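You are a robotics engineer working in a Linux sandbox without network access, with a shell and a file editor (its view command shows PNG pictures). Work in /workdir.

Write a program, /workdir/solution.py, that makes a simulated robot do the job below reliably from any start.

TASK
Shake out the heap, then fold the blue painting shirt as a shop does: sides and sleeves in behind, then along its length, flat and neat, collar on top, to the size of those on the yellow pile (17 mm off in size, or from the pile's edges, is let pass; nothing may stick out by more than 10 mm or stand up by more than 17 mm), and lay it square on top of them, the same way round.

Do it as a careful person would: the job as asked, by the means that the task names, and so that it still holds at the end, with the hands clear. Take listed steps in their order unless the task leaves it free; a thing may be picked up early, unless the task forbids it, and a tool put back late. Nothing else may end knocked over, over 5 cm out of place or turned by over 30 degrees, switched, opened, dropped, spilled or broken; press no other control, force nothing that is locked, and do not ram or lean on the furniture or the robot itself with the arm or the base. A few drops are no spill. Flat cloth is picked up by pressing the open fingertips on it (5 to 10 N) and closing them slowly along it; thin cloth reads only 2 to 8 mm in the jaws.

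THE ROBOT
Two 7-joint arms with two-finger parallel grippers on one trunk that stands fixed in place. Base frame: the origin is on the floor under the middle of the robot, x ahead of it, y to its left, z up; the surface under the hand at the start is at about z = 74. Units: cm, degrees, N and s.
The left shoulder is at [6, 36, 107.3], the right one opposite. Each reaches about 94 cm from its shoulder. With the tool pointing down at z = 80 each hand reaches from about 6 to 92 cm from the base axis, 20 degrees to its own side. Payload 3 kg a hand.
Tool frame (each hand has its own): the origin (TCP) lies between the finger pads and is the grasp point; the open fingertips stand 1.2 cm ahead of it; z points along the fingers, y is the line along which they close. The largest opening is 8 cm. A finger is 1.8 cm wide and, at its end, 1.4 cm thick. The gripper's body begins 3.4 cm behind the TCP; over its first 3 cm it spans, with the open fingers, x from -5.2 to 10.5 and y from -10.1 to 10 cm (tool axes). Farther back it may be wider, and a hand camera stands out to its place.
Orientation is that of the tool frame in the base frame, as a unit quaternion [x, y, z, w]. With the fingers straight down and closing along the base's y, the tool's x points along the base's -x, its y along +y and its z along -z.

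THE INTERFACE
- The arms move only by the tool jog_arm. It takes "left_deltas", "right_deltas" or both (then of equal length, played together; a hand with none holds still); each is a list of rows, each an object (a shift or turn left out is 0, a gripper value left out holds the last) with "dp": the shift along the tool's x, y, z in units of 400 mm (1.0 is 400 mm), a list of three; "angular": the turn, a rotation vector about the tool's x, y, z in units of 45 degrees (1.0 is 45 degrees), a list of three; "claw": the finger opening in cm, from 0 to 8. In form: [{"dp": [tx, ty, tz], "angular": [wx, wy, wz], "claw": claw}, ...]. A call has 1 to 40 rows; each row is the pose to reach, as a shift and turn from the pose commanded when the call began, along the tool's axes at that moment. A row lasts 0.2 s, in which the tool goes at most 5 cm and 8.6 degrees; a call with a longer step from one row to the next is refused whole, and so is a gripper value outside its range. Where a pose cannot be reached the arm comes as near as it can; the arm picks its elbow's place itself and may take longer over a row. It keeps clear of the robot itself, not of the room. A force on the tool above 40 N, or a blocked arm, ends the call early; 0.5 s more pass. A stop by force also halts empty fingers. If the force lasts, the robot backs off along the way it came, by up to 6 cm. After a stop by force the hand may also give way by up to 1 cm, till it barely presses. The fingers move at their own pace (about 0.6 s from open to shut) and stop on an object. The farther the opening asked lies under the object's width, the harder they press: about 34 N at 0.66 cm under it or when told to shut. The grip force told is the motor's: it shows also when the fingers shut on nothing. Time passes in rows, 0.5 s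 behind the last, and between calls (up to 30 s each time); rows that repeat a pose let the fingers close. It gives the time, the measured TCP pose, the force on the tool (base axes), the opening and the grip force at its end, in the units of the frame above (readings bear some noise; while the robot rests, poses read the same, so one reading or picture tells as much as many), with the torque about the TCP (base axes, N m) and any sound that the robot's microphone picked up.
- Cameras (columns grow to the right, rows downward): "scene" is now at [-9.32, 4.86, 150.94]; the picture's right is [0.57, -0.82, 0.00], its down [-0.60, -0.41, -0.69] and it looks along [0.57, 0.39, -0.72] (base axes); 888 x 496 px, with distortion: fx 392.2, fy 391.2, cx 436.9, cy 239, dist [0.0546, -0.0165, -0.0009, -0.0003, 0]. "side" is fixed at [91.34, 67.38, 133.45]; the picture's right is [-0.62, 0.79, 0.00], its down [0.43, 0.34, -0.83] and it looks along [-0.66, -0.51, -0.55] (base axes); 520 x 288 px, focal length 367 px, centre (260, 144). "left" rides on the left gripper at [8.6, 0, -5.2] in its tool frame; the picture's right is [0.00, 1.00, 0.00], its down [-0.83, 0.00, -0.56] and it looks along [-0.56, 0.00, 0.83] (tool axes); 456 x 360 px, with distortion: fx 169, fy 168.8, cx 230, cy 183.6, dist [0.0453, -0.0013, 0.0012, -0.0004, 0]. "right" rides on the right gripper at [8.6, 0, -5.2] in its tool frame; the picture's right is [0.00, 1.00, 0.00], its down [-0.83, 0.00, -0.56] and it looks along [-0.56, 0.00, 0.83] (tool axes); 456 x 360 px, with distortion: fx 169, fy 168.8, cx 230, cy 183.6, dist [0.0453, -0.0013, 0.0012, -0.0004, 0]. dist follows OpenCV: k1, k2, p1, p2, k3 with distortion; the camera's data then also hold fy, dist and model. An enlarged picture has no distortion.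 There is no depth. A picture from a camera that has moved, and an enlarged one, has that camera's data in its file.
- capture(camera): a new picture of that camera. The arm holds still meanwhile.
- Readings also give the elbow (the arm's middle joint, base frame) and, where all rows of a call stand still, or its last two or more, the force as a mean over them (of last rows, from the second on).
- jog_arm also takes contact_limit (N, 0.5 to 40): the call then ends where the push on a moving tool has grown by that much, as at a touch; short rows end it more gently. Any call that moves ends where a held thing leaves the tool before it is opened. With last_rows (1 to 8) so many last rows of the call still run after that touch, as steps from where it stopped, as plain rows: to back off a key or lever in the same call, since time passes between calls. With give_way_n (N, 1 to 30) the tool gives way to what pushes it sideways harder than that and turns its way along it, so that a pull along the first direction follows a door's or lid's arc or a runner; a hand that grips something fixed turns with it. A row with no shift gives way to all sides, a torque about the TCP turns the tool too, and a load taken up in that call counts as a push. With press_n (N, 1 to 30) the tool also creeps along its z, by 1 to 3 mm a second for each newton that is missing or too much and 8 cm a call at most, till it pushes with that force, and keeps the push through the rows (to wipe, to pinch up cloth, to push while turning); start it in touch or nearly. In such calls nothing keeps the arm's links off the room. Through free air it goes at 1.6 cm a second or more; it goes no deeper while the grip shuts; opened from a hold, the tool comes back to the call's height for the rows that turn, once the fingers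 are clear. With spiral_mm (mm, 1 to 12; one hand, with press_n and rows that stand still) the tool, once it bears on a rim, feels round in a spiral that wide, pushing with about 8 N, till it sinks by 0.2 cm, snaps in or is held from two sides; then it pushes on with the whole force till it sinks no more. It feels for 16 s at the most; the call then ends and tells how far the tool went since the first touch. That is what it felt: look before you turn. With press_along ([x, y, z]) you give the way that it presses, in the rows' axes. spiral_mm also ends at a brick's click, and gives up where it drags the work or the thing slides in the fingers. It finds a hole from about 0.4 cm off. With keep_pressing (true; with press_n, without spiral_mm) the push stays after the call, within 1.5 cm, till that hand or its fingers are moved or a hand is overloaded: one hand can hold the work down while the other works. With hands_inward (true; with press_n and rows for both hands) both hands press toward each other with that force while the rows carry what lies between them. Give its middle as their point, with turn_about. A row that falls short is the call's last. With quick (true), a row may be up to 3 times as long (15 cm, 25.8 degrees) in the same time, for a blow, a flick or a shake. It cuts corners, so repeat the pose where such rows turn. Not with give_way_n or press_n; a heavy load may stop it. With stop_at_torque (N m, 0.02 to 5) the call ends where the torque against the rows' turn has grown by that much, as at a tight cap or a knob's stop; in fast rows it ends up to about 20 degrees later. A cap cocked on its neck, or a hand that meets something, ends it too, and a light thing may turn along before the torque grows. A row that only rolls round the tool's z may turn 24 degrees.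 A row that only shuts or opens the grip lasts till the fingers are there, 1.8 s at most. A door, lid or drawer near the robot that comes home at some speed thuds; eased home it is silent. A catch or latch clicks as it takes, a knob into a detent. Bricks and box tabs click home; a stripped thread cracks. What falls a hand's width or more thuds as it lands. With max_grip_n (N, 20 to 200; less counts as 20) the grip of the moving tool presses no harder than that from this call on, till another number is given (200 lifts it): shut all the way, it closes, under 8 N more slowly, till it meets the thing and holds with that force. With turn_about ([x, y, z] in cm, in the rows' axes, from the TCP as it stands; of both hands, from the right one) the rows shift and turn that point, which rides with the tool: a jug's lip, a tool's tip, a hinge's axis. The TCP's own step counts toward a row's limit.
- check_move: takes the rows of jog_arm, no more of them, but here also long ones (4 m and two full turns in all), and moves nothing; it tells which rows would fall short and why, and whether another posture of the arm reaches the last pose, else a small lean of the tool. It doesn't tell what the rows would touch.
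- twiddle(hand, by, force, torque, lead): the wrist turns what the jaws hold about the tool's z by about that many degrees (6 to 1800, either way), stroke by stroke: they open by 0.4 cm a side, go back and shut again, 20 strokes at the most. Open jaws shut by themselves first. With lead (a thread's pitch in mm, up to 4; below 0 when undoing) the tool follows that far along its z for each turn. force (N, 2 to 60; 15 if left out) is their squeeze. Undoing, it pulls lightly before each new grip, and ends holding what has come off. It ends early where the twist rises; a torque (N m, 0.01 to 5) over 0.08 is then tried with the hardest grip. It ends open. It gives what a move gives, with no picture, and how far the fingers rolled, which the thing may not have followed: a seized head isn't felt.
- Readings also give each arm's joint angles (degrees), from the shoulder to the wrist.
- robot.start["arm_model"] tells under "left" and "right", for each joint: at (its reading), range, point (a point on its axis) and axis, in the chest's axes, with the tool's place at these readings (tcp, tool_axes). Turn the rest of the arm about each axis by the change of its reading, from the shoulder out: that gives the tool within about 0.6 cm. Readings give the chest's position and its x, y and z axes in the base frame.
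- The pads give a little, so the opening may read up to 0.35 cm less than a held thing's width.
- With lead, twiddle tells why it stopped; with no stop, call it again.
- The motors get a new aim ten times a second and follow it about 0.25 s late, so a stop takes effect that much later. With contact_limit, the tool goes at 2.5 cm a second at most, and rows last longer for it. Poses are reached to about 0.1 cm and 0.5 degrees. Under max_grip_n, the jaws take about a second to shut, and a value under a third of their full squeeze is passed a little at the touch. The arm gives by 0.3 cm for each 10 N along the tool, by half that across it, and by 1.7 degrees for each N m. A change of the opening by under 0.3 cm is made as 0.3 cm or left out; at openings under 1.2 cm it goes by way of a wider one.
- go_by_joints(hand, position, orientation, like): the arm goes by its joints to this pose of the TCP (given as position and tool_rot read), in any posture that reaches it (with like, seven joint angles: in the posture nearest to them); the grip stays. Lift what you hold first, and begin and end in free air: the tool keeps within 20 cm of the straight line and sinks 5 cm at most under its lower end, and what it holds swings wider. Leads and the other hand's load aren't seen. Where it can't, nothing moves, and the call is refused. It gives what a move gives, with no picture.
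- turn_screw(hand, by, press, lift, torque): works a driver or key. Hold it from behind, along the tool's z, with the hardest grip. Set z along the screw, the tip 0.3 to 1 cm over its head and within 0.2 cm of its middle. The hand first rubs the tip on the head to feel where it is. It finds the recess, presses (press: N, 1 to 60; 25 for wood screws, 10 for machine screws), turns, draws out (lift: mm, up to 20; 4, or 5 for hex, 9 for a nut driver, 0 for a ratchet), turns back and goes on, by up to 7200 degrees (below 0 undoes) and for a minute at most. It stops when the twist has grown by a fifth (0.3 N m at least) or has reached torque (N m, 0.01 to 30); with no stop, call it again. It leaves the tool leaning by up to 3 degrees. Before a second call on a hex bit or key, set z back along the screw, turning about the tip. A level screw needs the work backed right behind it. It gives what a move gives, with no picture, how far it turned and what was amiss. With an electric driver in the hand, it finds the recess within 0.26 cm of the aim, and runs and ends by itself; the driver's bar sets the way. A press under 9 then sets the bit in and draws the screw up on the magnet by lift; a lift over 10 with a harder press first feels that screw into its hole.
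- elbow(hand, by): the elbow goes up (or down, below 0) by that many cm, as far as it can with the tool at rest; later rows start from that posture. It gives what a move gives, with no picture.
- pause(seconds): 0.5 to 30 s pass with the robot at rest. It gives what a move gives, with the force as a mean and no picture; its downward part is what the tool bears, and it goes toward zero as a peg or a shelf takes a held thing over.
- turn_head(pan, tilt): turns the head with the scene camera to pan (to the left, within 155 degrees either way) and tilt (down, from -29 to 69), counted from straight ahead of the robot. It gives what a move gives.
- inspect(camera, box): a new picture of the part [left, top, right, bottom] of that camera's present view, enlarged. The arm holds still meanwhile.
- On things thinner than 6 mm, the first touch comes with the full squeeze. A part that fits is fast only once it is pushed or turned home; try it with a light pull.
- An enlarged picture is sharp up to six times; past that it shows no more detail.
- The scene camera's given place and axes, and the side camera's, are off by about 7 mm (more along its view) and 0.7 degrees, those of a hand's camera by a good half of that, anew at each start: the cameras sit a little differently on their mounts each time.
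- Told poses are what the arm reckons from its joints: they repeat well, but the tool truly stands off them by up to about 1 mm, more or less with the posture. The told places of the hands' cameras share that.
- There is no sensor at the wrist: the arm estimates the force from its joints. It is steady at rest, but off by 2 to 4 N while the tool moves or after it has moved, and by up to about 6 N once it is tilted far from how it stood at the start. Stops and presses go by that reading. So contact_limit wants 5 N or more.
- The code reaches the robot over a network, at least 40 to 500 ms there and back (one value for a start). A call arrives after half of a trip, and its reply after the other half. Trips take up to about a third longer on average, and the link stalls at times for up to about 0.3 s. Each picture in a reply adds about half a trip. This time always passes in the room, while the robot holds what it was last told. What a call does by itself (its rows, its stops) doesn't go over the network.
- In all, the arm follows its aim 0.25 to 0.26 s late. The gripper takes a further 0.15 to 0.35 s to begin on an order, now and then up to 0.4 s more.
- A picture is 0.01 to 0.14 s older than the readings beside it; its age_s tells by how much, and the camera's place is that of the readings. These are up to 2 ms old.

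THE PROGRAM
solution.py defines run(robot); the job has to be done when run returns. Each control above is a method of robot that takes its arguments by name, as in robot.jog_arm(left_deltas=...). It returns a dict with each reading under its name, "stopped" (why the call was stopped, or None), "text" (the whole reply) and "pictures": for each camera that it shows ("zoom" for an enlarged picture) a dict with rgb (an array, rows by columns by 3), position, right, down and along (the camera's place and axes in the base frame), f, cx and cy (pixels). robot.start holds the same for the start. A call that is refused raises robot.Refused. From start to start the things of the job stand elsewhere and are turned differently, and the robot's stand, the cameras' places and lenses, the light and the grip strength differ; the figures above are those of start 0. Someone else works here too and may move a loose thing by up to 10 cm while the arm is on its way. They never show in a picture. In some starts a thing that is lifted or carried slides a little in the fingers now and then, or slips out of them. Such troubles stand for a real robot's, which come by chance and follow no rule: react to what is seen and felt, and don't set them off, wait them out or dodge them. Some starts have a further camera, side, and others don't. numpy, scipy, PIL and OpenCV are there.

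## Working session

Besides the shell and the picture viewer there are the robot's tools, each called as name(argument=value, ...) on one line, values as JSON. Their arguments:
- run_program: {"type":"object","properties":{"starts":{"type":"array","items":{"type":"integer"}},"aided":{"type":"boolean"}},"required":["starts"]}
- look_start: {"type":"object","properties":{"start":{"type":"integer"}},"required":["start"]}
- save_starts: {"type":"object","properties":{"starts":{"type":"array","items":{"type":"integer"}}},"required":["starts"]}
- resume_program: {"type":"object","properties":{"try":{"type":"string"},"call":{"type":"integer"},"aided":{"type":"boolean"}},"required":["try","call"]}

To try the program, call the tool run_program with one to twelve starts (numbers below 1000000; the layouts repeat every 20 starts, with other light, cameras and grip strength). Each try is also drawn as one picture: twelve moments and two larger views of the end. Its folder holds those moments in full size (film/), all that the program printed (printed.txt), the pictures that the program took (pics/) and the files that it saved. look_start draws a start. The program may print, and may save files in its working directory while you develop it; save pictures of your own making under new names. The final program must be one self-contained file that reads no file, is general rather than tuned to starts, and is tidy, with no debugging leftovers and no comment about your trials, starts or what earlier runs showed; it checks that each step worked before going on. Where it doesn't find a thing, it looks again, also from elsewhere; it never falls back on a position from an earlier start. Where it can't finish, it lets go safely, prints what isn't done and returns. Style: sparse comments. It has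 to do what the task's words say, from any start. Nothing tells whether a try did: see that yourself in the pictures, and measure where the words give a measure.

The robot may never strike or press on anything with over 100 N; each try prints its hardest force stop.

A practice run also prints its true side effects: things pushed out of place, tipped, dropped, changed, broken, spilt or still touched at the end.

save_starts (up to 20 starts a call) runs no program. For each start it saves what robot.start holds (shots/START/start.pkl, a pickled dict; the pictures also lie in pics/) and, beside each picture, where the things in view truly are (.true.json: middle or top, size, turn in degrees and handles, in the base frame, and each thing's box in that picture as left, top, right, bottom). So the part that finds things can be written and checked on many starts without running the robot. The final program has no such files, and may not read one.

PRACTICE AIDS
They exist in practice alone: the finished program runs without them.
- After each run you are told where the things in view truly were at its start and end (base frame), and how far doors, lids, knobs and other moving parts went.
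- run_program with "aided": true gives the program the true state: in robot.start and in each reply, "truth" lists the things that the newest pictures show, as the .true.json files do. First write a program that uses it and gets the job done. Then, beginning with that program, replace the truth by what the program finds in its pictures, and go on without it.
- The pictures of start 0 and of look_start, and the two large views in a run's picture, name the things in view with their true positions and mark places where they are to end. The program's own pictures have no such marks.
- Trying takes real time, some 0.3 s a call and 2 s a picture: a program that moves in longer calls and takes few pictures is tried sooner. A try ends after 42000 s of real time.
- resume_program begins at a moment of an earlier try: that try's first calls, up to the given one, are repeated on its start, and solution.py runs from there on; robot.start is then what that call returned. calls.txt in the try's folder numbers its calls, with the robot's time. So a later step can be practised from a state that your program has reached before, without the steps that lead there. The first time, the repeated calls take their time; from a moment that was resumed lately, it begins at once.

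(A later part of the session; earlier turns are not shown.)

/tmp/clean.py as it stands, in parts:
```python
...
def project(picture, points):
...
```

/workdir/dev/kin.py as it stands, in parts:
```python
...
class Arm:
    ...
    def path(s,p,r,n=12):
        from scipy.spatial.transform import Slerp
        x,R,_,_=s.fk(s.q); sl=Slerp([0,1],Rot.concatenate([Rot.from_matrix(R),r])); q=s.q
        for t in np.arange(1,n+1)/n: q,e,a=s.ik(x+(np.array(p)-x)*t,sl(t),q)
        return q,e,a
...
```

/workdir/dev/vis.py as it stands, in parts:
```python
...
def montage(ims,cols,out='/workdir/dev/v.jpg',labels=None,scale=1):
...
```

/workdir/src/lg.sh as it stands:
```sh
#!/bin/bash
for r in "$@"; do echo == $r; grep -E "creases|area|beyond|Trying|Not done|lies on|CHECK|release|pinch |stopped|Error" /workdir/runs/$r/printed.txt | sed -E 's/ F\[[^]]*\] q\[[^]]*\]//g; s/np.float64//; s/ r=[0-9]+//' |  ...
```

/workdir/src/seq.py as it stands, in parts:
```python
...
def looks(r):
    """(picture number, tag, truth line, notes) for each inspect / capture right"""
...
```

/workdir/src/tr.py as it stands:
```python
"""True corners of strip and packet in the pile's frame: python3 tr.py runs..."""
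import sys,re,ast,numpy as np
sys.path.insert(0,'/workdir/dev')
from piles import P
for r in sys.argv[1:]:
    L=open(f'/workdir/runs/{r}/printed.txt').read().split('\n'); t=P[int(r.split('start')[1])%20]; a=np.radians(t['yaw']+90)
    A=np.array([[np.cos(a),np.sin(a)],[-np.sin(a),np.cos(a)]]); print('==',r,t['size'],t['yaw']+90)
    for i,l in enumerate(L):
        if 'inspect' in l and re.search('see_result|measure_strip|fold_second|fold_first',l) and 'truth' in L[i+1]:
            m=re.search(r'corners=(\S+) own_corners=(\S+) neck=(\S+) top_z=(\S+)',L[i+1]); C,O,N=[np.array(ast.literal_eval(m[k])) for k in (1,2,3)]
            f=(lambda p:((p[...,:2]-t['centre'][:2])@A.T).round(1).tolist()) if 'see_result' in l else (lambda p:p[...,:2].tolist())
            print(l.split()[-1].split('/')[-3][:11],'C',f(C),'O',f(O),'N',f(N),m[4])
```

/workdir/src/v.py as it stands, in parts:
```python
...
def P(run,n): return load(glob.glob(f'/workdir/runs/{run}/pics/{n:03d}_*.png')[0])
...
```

View /workdir/dev/v.jpg

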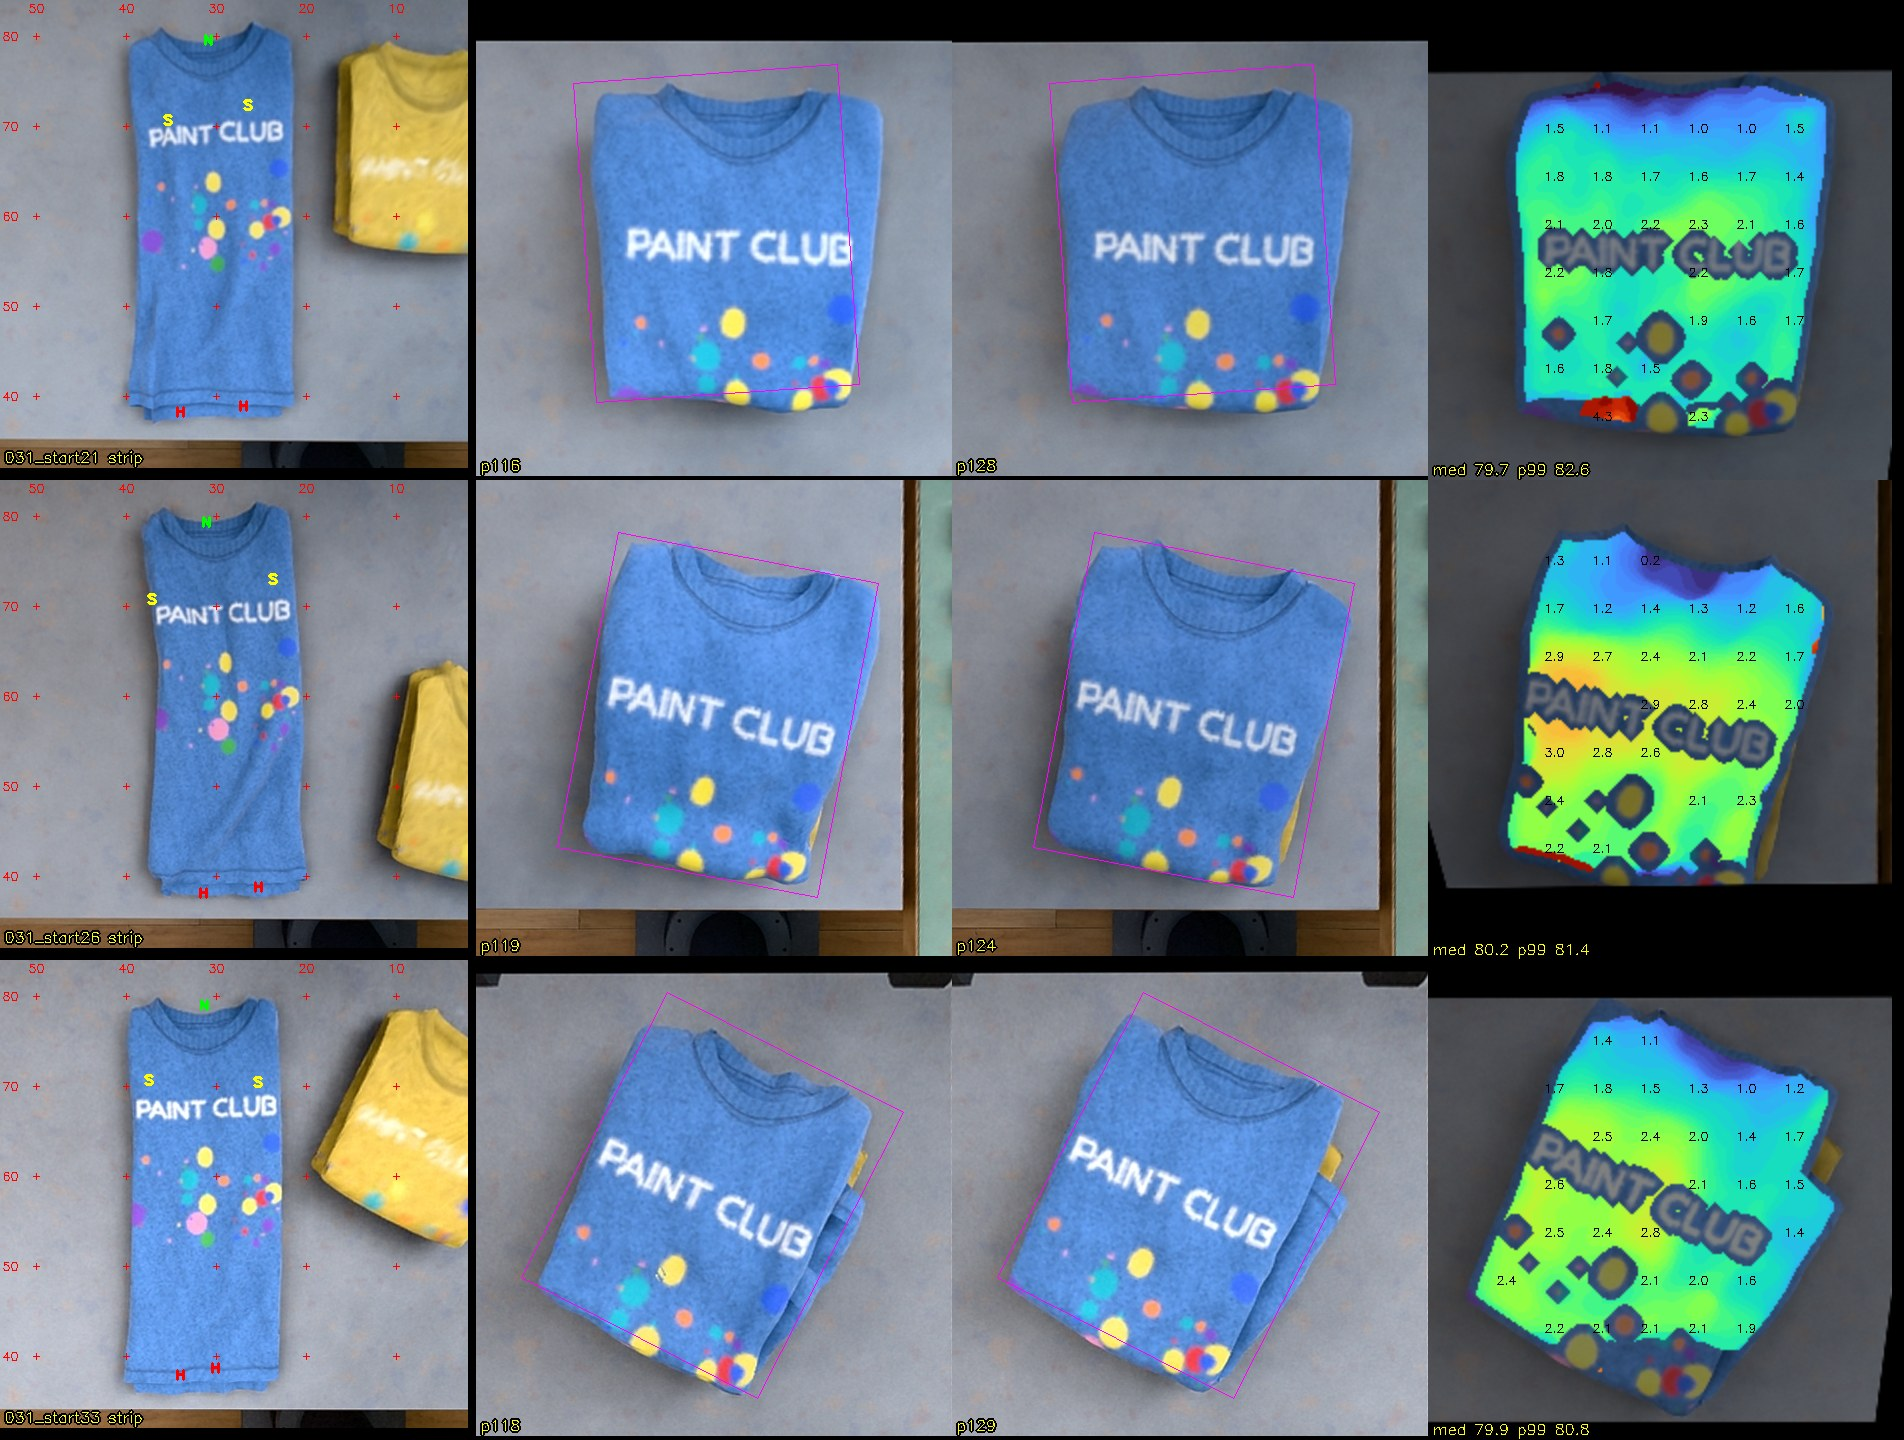

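```bash
cd /workdir/src; for r in 33 26 21; do grep -E "lay_on_pile" /workdir/runs/031_start$r/printed.txt | cut -c1-260; done; cat > /tmp/s.py <<'E'
import sys; sys.path.insert(0,'/workdir/src')
from seq import *
ims=[];lab=[]
for r in sys.argv[1:]:
    for e in looks(r):
        if e[1].startswith('snap'):
            p=P(r,e[0]); k=int(r.split('start')[1])%20
            c=project(p,np.array([[*((np.array(PL[k]['centre'][:2])+[58,30])/2),85.]]))[0] if 1 else None
            x,y=int(c[0]),int(c[1]); im=np.pad(p['rgb'],((200,200),(200,200),(0,0)))[y+200-130:y+200+110,x+200-150:x+200+150]
            ims.append(cv2.resize(im,None,fx=1.5,fy=1.5,interpolation=cv2.INTER_CUBIC)); lab.append(f'{r[-7:]} p{e[0]} {e[3]}')
montage(ims,4,labels=lab)
E
python3 /tmp/s.py 031_start33 031_start26 031_start21
```

```text
#75 t=227.0 r=2733 lay_on_pile/see_pile/look | l [70.0,8.4,102.4] w7.97 F[1,1,2] q[5,4,97] | r [60.3,-27.7,99.9] w8.00 F[-2,-1,-1] q[-11,1,51] 
  #76 inspect left lay_on_pile/see_pile/look
#77 t=229.5 r=2741 lay_on_pile/measure_strip/see_shirt/look | l [64.7,30.3,114.3] w7.97 F[1,-1,1] q[0,2,100] | r [60.0,-27.9,99.9] w8.00 F[0,0,-1] q[-11,1,52] 
  #78 inspect left lay_on_pile/measure_strip/see_shirt/look
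#80 t=235.7 r=2785 lay_on_pile/descend | l [57.2,36.0,76.5] w7.17 F[2,0,2] q[4,38,27] | r [57.2,26.4,76.5] w7.20 F[-1,0,-1] q[9,0,38] 
#81 t=246.4 r=3052 lay_on_pile/pinch | l [57.3,35.5,75.8] w0.68 F[2,0,11] q[5,39,26] | r [57.4,26.9,75.8] w0.75 F[0,0,10] q[9,-1,39] 
#82 t=250.6 r=3186 lay_on_pile | l [78.3,6.3,104.4] w0.65 F[1,1,2] q[12,19,43] | r [74.0,-1.8,104.4] w0.70 F[0,-1,-2] q[-9,-13,32] 
#84 t=254.8 r=3341 lay_on_pile | l [60.5,15.3,81.2] w0.65 F[2,-1,2] q[59,45,-17] | r [56.3,7.1,81.2] w0.70 F[0,-3,0] q[-44,-30,2] 
#86 t=257.2 r=3378 lay_on_pile | l [56.9,17.1,90.1] w3.05 F[2,0,1] q[73,56,-8] | r [52.8,9.1,90.2] w3.00 F[0,-4,-2] q[-49,-29,12] 
#75 t=257.6 r=3046 lay_on_pile/see_pile/look | l [57.6,1.5,102.2] w7.97 F[1,-1,1] q[1,9,83] | r [59.9,-28.0,100.0] w7.96 F[0,0,-2] q[-11,1,51] 
  #76 inspect left lay_on_pile/see_pile/look
#77 t=261.9 r=3056 lay_on_pile/measure_strip/see_shirt/look | l [64.8,28.1,114.3] w7.97 F[0,0,0] q[-8,4,100] | r [60.0,-28.1,100.0] w7.96 F[0,1,-4] q[-11,1,52] 
  #78 inspect left lay_on_pile/measure_strip/see_shirt/look
#80 t=269.2 r=3113 lay_on_pile/descend | l [57.7,33.2,76.3] w7.18 F[0,-1,1] q[-1,46,28] | r [57.9,24.2,76.2] w7.16 F[0,2,-2] q[12,0,40] 
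#81 t=278.3 r=3382 lay_on_pile/pinch | l [57.8,32.9,75.8] w0.84 F[-2,0,11] q[0,46,27] | r [58.0,24.8,75.8] w0.78 F[0,0,9] q[12,0,40] 
#82 t=282.4 r=3500 lay_on_pile | l [62.6,3.0,104.5] w0.74 F[0,-1,-1] q[10,20,22] | r [60.6,-5.8,104.0] w0.70 F[3,3,-3] q[0,-12,17] 
#84 t=289.0 r=3682 lay_on_pile | l [43.4,7.4,81.1] w0.74 F[1,-3,0] q[64,-144,32] | r [41.4,-1.2,81.1] w0.70 F[2,2,-3] q[-66,-35,-26] 
#86 t=291.6 r=3767 lay_on_pile | l [39.4,8.4,90.0] w3.05 F[0,-3,0] q[87,-129,24] | r [37.4,-0.2,90.0] w3.00 F[1,2,-4] q[-85,-39,-10] 
#73 t=241.7 r=3283 lay_on_pile/see_pile/look | l [70.4,10.4,102.2] w7.96 F[0,1,0] q[-21,19,97] | r [60.2,-27.9,99.9] w7.96 F[-2,2,1] q[-7,1,52] 
  #74 inspect left lay_on_pile/see_pile/look
#75 t=244.9 r=3291 lay_on_pile/measure_strip/see_shirt/look | l [64.0,29.6,114.2] w7.96 F[0,-1,1] q[-27,9,100] | r [60.0,-28.0,99.9] w7.96 F[-1,0,1] q[-7,1,51] 
  #76 inspect left lay_on_pile/measure_strip/see_shirt/look
#78 t=251.2 r=3314 lay_on_pile/descend | l [57.8,34.8,76.4] w7.15 F[0,-1,1] q[-16,58,40] | r [57.6,25.0,76.2] w7.15 F[0,1,4] q[14,-10,51] 
#79 t=260.2 r=3557 lay_on_pile/pinch | l [57.9,34.4,75.8] w0.65 F[-1,0,11] q[-15,59,38] | r [57.7,25.2,75.8] w0.73 F[0,1,10] q[14,-10,51] 
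#80 t=265.0 r=3684 lay_on_pile | l [78.4,11.0,104.1] w0.62 F[1,-2,0] q[-13,30,34] | r [78.0,1.5,104.0] w0.68 F[2,1,1] q[12,-9,33] 
#82 t=270.1 r=3898 lay_on_pile | l [58.7,12.4,81.0] w0.62 F[1,-1,0] q[34,22,-33] | r [58.0,2.6,81.0] w0.68 F[0,2,1] q[-29,-9,-20] 
#84 t=273.1 r=3973 lay_on_pile | l [54.7,12.8,89.9] w3.04 F[1,-2,0] q[29,12,-24] | r [54.0,2.7,90.0] w2.99 F[-1,2,0] q[-40,-6,-13] 
```

View /workdir/dev/v.jpg

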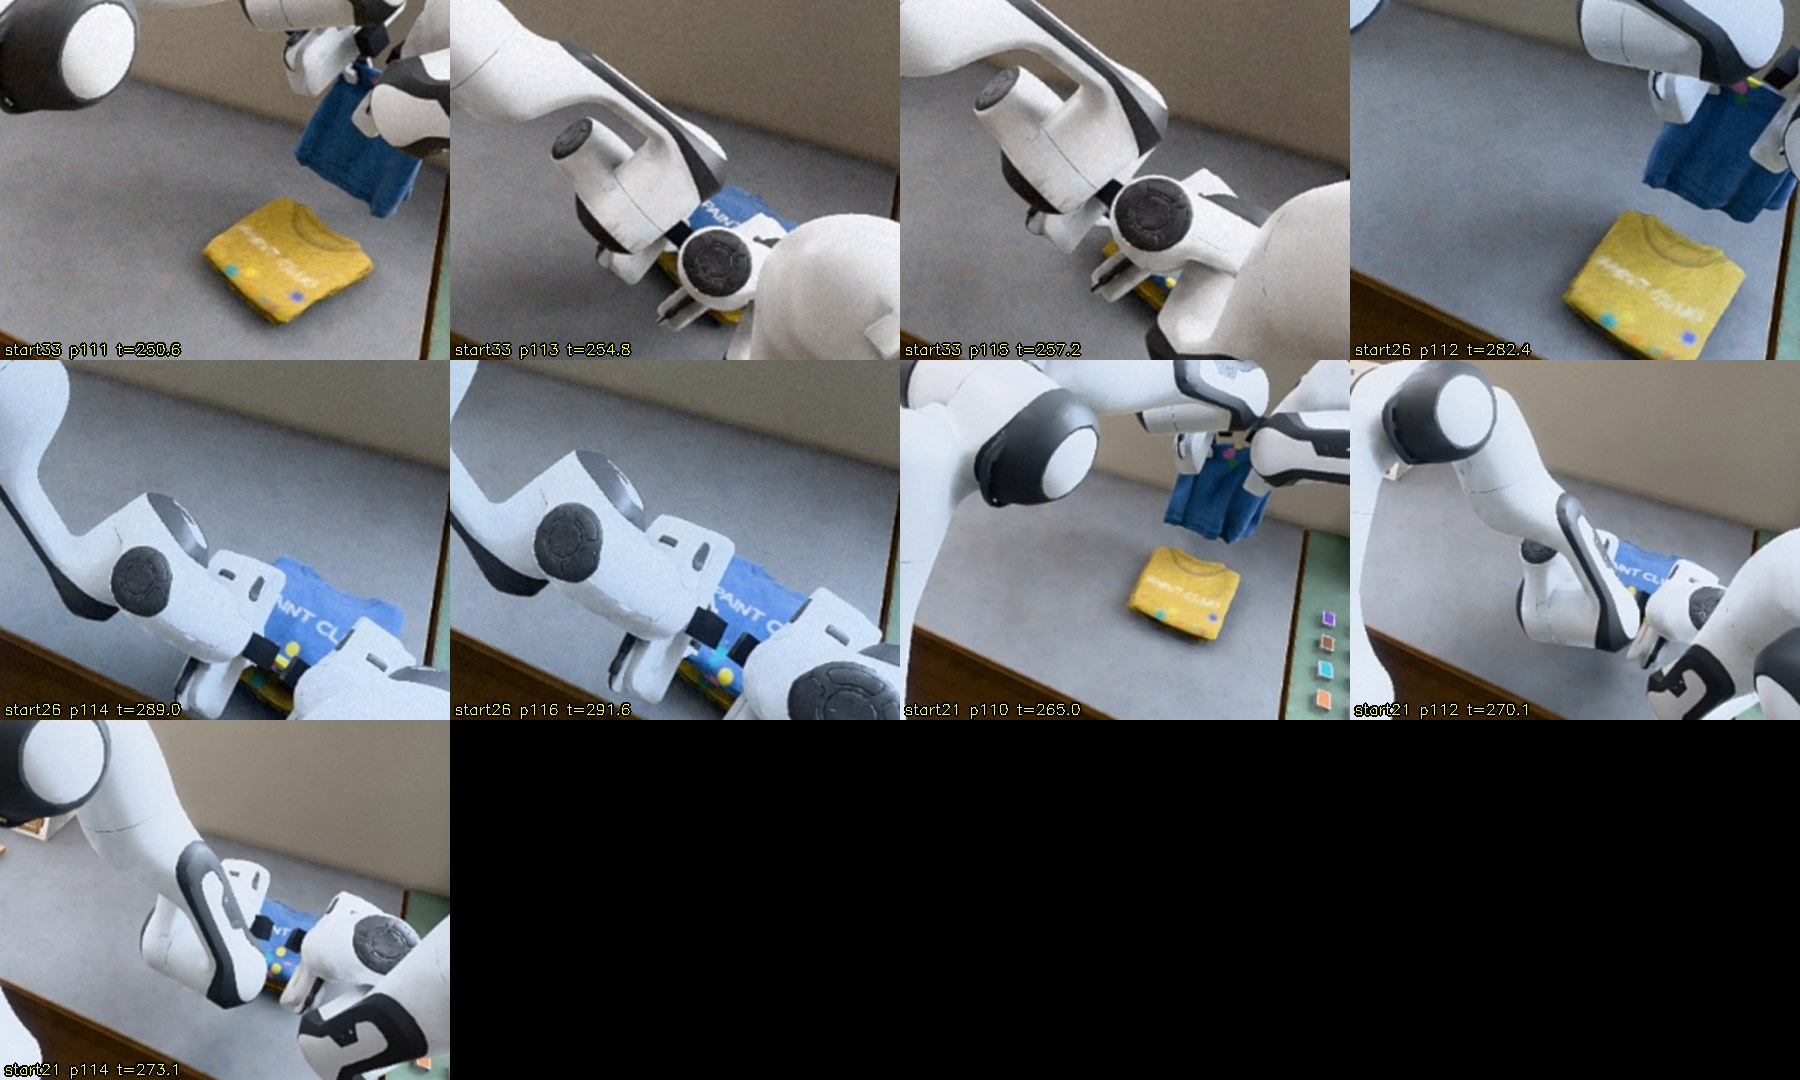

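```bash
cd /workdir/src; python3 tr.py $(cd ../runs; grep -l see_result 02[3-9]*/printed.txt 030*/printed.txt | cut -d/ -f1) 2>&1 | grep -v -E "fold_first|fold_second" | cut -c1-190; ls ../runs
```

```text
== 024_start6 [18.9, 22.9, 2.1] -11.0
draw_on_tab C [[32.2, 49.2], [32.1, 18.8], [67.1, 18.7], [68.2, 50.6]] O [[32.2, 49.2], [32.1, 18.8], [58.9, 14.0], [60.9, 53.4]] N [72.4, 33.9] 77.0
draw_on_tab C [[38.7, 49.5], [39.0, 18.7], [74.7, 17.0], [74.2, 51.7]] O [[38.7, 49.5], [39.0, 19.2], [68.6, 12.7], [67.9, 53.7]] N [79.9, 34.1] 76.9
measure_str C [[37.5, 37.3], [38.5, 19.6], [79.9, 21.8], [78.0, 39.5]] O [[37.8, 31.6], [38.2, 25.0], [71.4, 35.7], [71.4, 27.5]] N [79.5, 30.2] 76.6
square_up C [[-10.9, -8.8], [9.6, -10.5], [9.3, 9.8], [-10.6, 7.9]] O [[3.4, 5.7], [3.6, -5.1], [5.6, 3.0], [6.4, -1.6]] N [10.6, -1.2] 82.1
square_up C [[-10.9, -8.8], [9.9, -10.4], [9.1, 9.9], [-11.0, 8.3]] O [[3.4, 6.0], [3.9, -5.3], [5.7, 3.1], [6.7, -1.6]] N [11.1, -0.8] 81.6
square_up C [[-10.9, -8.8], [9.9, -10.0], [9.5, 8.9], [-11.0, 8.3]] O [[3.5, 5.5], [3.9, -5.3], [5.7, 3.1], [6.8, -1.7]] N [11.2, -1.0] 82.0
square_up C [[-10.9, -8.8], [10.1, -9.9], [9.5, 8.9], [-11.0, 8.3]] O [[3.5, 5.4], [4.0, -5.1], [5.7, 3.0], [6.8, -1.7]] N [11.2, -0.9] 82.1
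== 025_start14 [18.9, 22.9, 2.1] -1.0
draw_on_tab C [[32.0, 46.2], [33.9, 17.9], [73.9, 28.0], [61.7, 53.7]] O [[33.0, 46.2], [34.3, 20.4], [57.7, 18.0], [61.7, 53.7]] N [73.8, 32.0] 77.2
draw_on_tab C [[39.8, 46.6], [39.8, 17.9], [77.5, 19.2], [75.8, 49.2]] O [[39.8, 46.6], [40.1, 20.2], [66.2, 17.9], [69.8, 53.7]] N [82.5, 32.0] 77.1
measure_str C [[37.5, 38.3], [38.8, 19.6], [78.3, 21.4], [78.2, 39.9]] O [[37.1, 35.1], [39.1, 23.6], [67.7, 25.2], [71.8, 26.8]] N [79.9, 32.0] 77.5
see_result C [[-11.3, -8.2], [8.5, -10.1], [9.2, 10.2], [-10.7, 7.5]] O [[8.9, 7.4], [3.7, -8.0], [2.3, -2.1], [5.2, -3.0]] N [10.8, -0.3] 82.5
see_result C [[-11.5, -8.4], [8.0, -10.7], [9.5, 9.9], [-10.6, 8.4]] O [[8.9, 8.1], [3.8, -7.8], [2.8, -1.8], [5.2, -2.5]] N [10.8, -0.1] 81.4
see_result C [[-11.5, -8.2], [7.9, -10.6], [9.5, 10.0], [-10.6, 8.7]] O [[8.9, 8.2], [3.8, -7.3], [2.7, -1.5], [5.2, -2.5]] N [10.9, -0.0] 81.4
== 026_start16 [18.9, 22.9, 2.1] -3.0
measure_str C [[37.0, 37.3], [37.1, 22.2], [79.0, 21.2], [79.2, 37.6]] O [[37.2, 31.2], [38.5, 28.3], [71.9, 35.8], [71.3, 22.6]] N [79.1, 31.0] 76.4
see_result C [[-11.3, -7.5], [9.6, -8.3], [9.6, 9.6], [-10.7, 8.0]] O [[7.7, 3.5], [4.6, -2.2], [4.4, 3.0], [4.8, -5.5]] N [9.7, 1.1] 82.1
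see_result C [[-11.4, -7.4], [10.2, -8.4], [9.8, 10.1], [-10.8, 8.6]] O [[7.8, 3.8], [5.0, -2.1], [4.4, 3.5], [5.0, -5.3]] N [10.5, 1.5] 81.3
== 028_start18 [18.9, 22.9, 2.1] -11.0
measure_str C [[38.2, 39.3], [40.1, 22.2], [81.0, 24.3], [80.0, 38.8]] O [[38.8, 36.1], [40.1, 27.4], [71.4, 28.0], [71.8, 27.2]] N [79.4, 32.1] 77.3
see_result C [[-10.1, -8.2], [11.2, -6.8], [9.5, 9.9], [-10.9, 7.7]] O [[6.1, 8.3], [5.6, -2.1], [2.5, 0.5], [3.9, -2.2]] N [10.2, 2.5] 82.7
see_result C [[-10.4, -8.0], [11.5, -6.7], [9.5, 10.1], [-10.9, 8.6]] O [[6.6, 8.9], [5.9, -2.3], [2.5, 0.7], [3.9, -2.5]] N [10.8, 2.7] 81.6
see_result C [[-10.5, -7.8], [11.5, -6.8], [9.7, 10.1], [-10.8, 8.9]] O [[6.9, 8.8], [6.0, -2.3], [2.6, 0.7], [3.9, -2.5]] N [10.9, 2.7] 81.4
== 028_start19 [18.9, 22.9, 2.1] -11.0
measure_str C [[37.6, 22.6], [79.1, 20.8], [79.1, 37.6], [38.6, 39.8]] O [[37.8, 34.1], [38.0, 29.4], [71.4, 36.2], [70.3, 24.0]] N [79.8, 28.8] 76.4
see_result C [[-10.6, -7.5], [9.9, -8.3], [9.1, 10.1], [-11.4, 7.1]] O [[4.5, 3.4], [5.1, -1.8], [3.8, 5.6], [4.3, -3.8]] N [10.3, 0.5] 82.6
see_result C [[-10.7, -7.6], [10.5, -8.1], [9.4, 10.3], [-11.5, 7.4]] O [[5.3, 3.7], [6.3, -1.7], [4.2, 5.9], [4.6, -3.7]] N [11.0, 0.7] 81.5
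== 028_start3 [18.9, 22.9, 2.1] -2.0
measure_str C [[38.4, 23.2], [79.3, 21.4], [80.2, 37.0], [40.3, 39.3]] O [[40.4, 32.6], [39.7, 29.9], [71.9, 35.1], [73.2, 23.4]] N [80.2, 29.4] 77.3
see_result C [[-11.7, 7.0], [-10.8, -7.8], [10.4, -7.2], [10.2, 9.0]] O [[4.4, 1.5], [5.7, -3.2], [3.6, 5.0], [5.5, -4.0]] N [10.3, 1.5] 82.5
see_result C [[-11.8, 7.2], [-10.7, -7.9], [10.4, -7.1], [10.1, 10.3]] O [[4.8, 1.6], [6.2, -3.1], [4.0, 5.1], [5.7, -4.0]] N [10.9, 1.6] 81.5
== 030_start20 [18.9, 22.9, 2.1] 23.0
measure_str C [[36.7, 39.0], [39.4, 23.4], [79.8, 27.1], [78.6, 42.8]] O [[37.9, 35.4], [38.8, 29.9], [70.2, 40.2], [70.9, 30.2]] N [78.6, 36.3] 76.8
see_result C [[-10.9, 7.1], [-10.4, -9.1], [10.1, -9.1], [9.9, 8.7]] O [[4.8, 4.4], [5.8, -4.1], [4.3, 2.3], [6.4, -3.5]] N [10.0, 0.4] 82.2
see_result C [[-11.1, 7.6], [-10.9, -8.7], [9.5, -9.7], [10.6, 9.0]] O [[5.0, 4.7], [6.3, -3.9], [4.5, 2.6], [6.5, -3.4]] N [10.5, 0.6] 81.1
see_result C [[-11.0, 7.8], [-11.0, -8.6], [9.6, -9.5], [10.6, 9.2]] O [[5.0, 4.9], [6.3, -3.9], [4.5, 2.7], [6.5, -3.3]] N [10.5, 0.7] 80.9
== 030_start28 [18.9, 22.9, 2.1] -17.0
measure_str C [[37.4, 40.7], [38.2, 24.2], [80.2, 25.8], [78.1, 43.0]] O [[38.0, 35.4], [39.1, 29.0], [71.9, 39.8], [72.3, 27.4]] N [79.5, 35.3] 76.1
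see_result C [[-11.9, -9.2], [8.0, -11.1], [8.2, 9.2], [-11.0, 7.5]] O [[7.6, 4.2], [4.4, -6.8], [4.9, 2.9], [5.2, -3.8]] N [9.6, -1.3] 82.1
see_result C [[-12.1, -9.0], [9.0, -10.5], [8.1, 9.8], [-11.0, 8.0]] O [[7.6, 4.5], [5.2, -6.7], [5.1, 3.1], [5.5, -3.6]] N [9.8, -0.7] 81.2
see_result C [[-12.1, -8.9], [9.0, -10.4], [8.0, 10.1], [-11.3, 8.2]] O [[7.6, 4.7], [5.3, -6.4], [5.1, 3.2], [5.6, -3.5]] N [9.8, -0.6] 81.0
== 030_start38 [18.9, 22.9, 2.1] -11.0
measure_str C [[37.5, 38.2], [40.1, 20.9], [79.8, 24.2], [79.3, 40.4]] O [[37.9, 32.4], [39.1, 25.4], [71.4, 35.4], [72.0, 25.9]] N [79.5, 33.7] 76.5
see_result C [[-11.3, -7.2], [8.9, -10.7], [8.8, 9.8], [-10.9, 8.0]] O [[7.5, 3.7], [6.2, -6.2], [5.3, 0.7], [4.8, -5.4]] N [10.1, 0.1] 81.8
see_result C [[-10.5, -8.6], [8.6, -10.5], [8.9, 10.0], [-11.0, 8.4]] O [[7.5, 3.7], [6.2, -6.4], [5.3, 0.7], [4.6, -5.5]] N [10.2, 0.1] 81.1
see_result C [[-10.5, -8.6], [8.6, -10.2], [8.7, 10.2], [-11.1, 8.4]] O [[7.7, 3.9], [6.2, -6.0], [5.3, 0.9], [4.7, -5.3]] N [10.3, 0.5] 81.0
002_start0
003_start0
003_start1
003_start10
003_start11
003_start2
003_start3
003_start4
003_start5
003_start6
003_start7
003_start8
003_start9
004_start9
005_start9
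006_start9
007_start9
008_start9
009_start9
010_start9
011_start9
012_start9
013_start9
014_start9
015_start9
016_start9
017_start9
018_start9
019_start9
020_start9
021_start9
022_start9
023_start0
023_start1
023_start2
023_start4
024_start0
024_start1
024_start13
024_start6
025_start12
025_start14
025_start15
025_start17
026_start16
026_start18
026_start19
026_start3
027_start3
028_start0
028_start18
028_start19
028_start3
029_start0
030_start20
030_start28
030_start37
030_start38
031_start21
031_start26
031_start33
031_start57
```

```bash
cd /workdir/src; python3 seq.py 'inspect.*(see_shirt)' 031_start26 031_start33; ./lg.sh 031_start26 031_start33 | grep -v -E "pinch|release"
```

```text
== 031_start26
#12 t=29.6 survey/see_pile/feel_height | l [50.8,1.6,79.1] w2.96 | r [60.0,-28.0,99.9] w8.00 stopped in row 22 (left hand): the force on the tool changed by as much as wa
   area 298 spots 6 collar None loose ((15.2), False, [4.5, 7.5], [48.0, 38.0], -171)
   area 628 spots 0 collar None loose ((17.3), True, [3.5, 8.5], [47.0, 63.0], -226)
   area 944 spots 11 collar 2.2 loose ((2.2), True, [8.5, 8.5], [60.0, 32.0], -41)
   area 1007 spots 11 collar 2.7 loose ((2.7), True, [8.5, 8.5], [69.0, 34.0], 2)
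   area 1048 spots 14 collar 1.2 loose ((1.2), True, [8.5, 8.5], [67.0, 34.0], -8)
   creases 20
   area 1293 spots 11 collar 2.9 loose ((2.9), True, [8.5, 8.5], [82.0, 34.0], -6)
   area 1291 spots 12 collar 2.8 loose ((2.8), True, [8.5, 8.5], [82.0, 34.0], -7)
   beyond [-0.2 -0.   0.1  0.3]
   beyond [-0.2  0.5  0.3 -0.1]
The folded shirt lies on the pile.
== 031_start33
#12 t=25.3 survey/see_pile/feel_height | l [66.1,7.3,79.3] w3.00 | r [60.0,-27.9,100.0] w8.00 stopped in row 21 (left hand): the force on the tool changed by as much as w
   area 305 spots 6 collar None loose ((14.4), False, [4.0, 7.5], [47.0, 38.0], -172)
   area 647 spots 0 collar None loose None
   area 981 spots 15 collar 2.4 loose ((2.4), True, [8.5, 8.5], [62.0, 33.0], -41)
   area 954 spots 14 collar 2.9 loose ((2.9), True, [7.75, 8.5], [65.0, 35.0], 2)
   creases 15
   area 1249 spots 13 collar 1.6 loose ((1.6), True, [8.5, 8.5], [73.0, 36.0], -2)
   creases 23
   area 1342 spots 14 collar 3.5 loose ((3.5), True, [8.5, 8.5], [82.0, 36.0], -2)
   area 1339 spots 12 collar 3.2 loose ((3.2), True, [8.5, 8.5], [82.0, 36.0], -2)
   beyond [0.1 0.5 0.2 0.6]
   beyond [0.5 0.9 0.2 0.7]
   beyond [0.4 0.9 0.3 0.7]
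The folded shirt lies on the pile.
```

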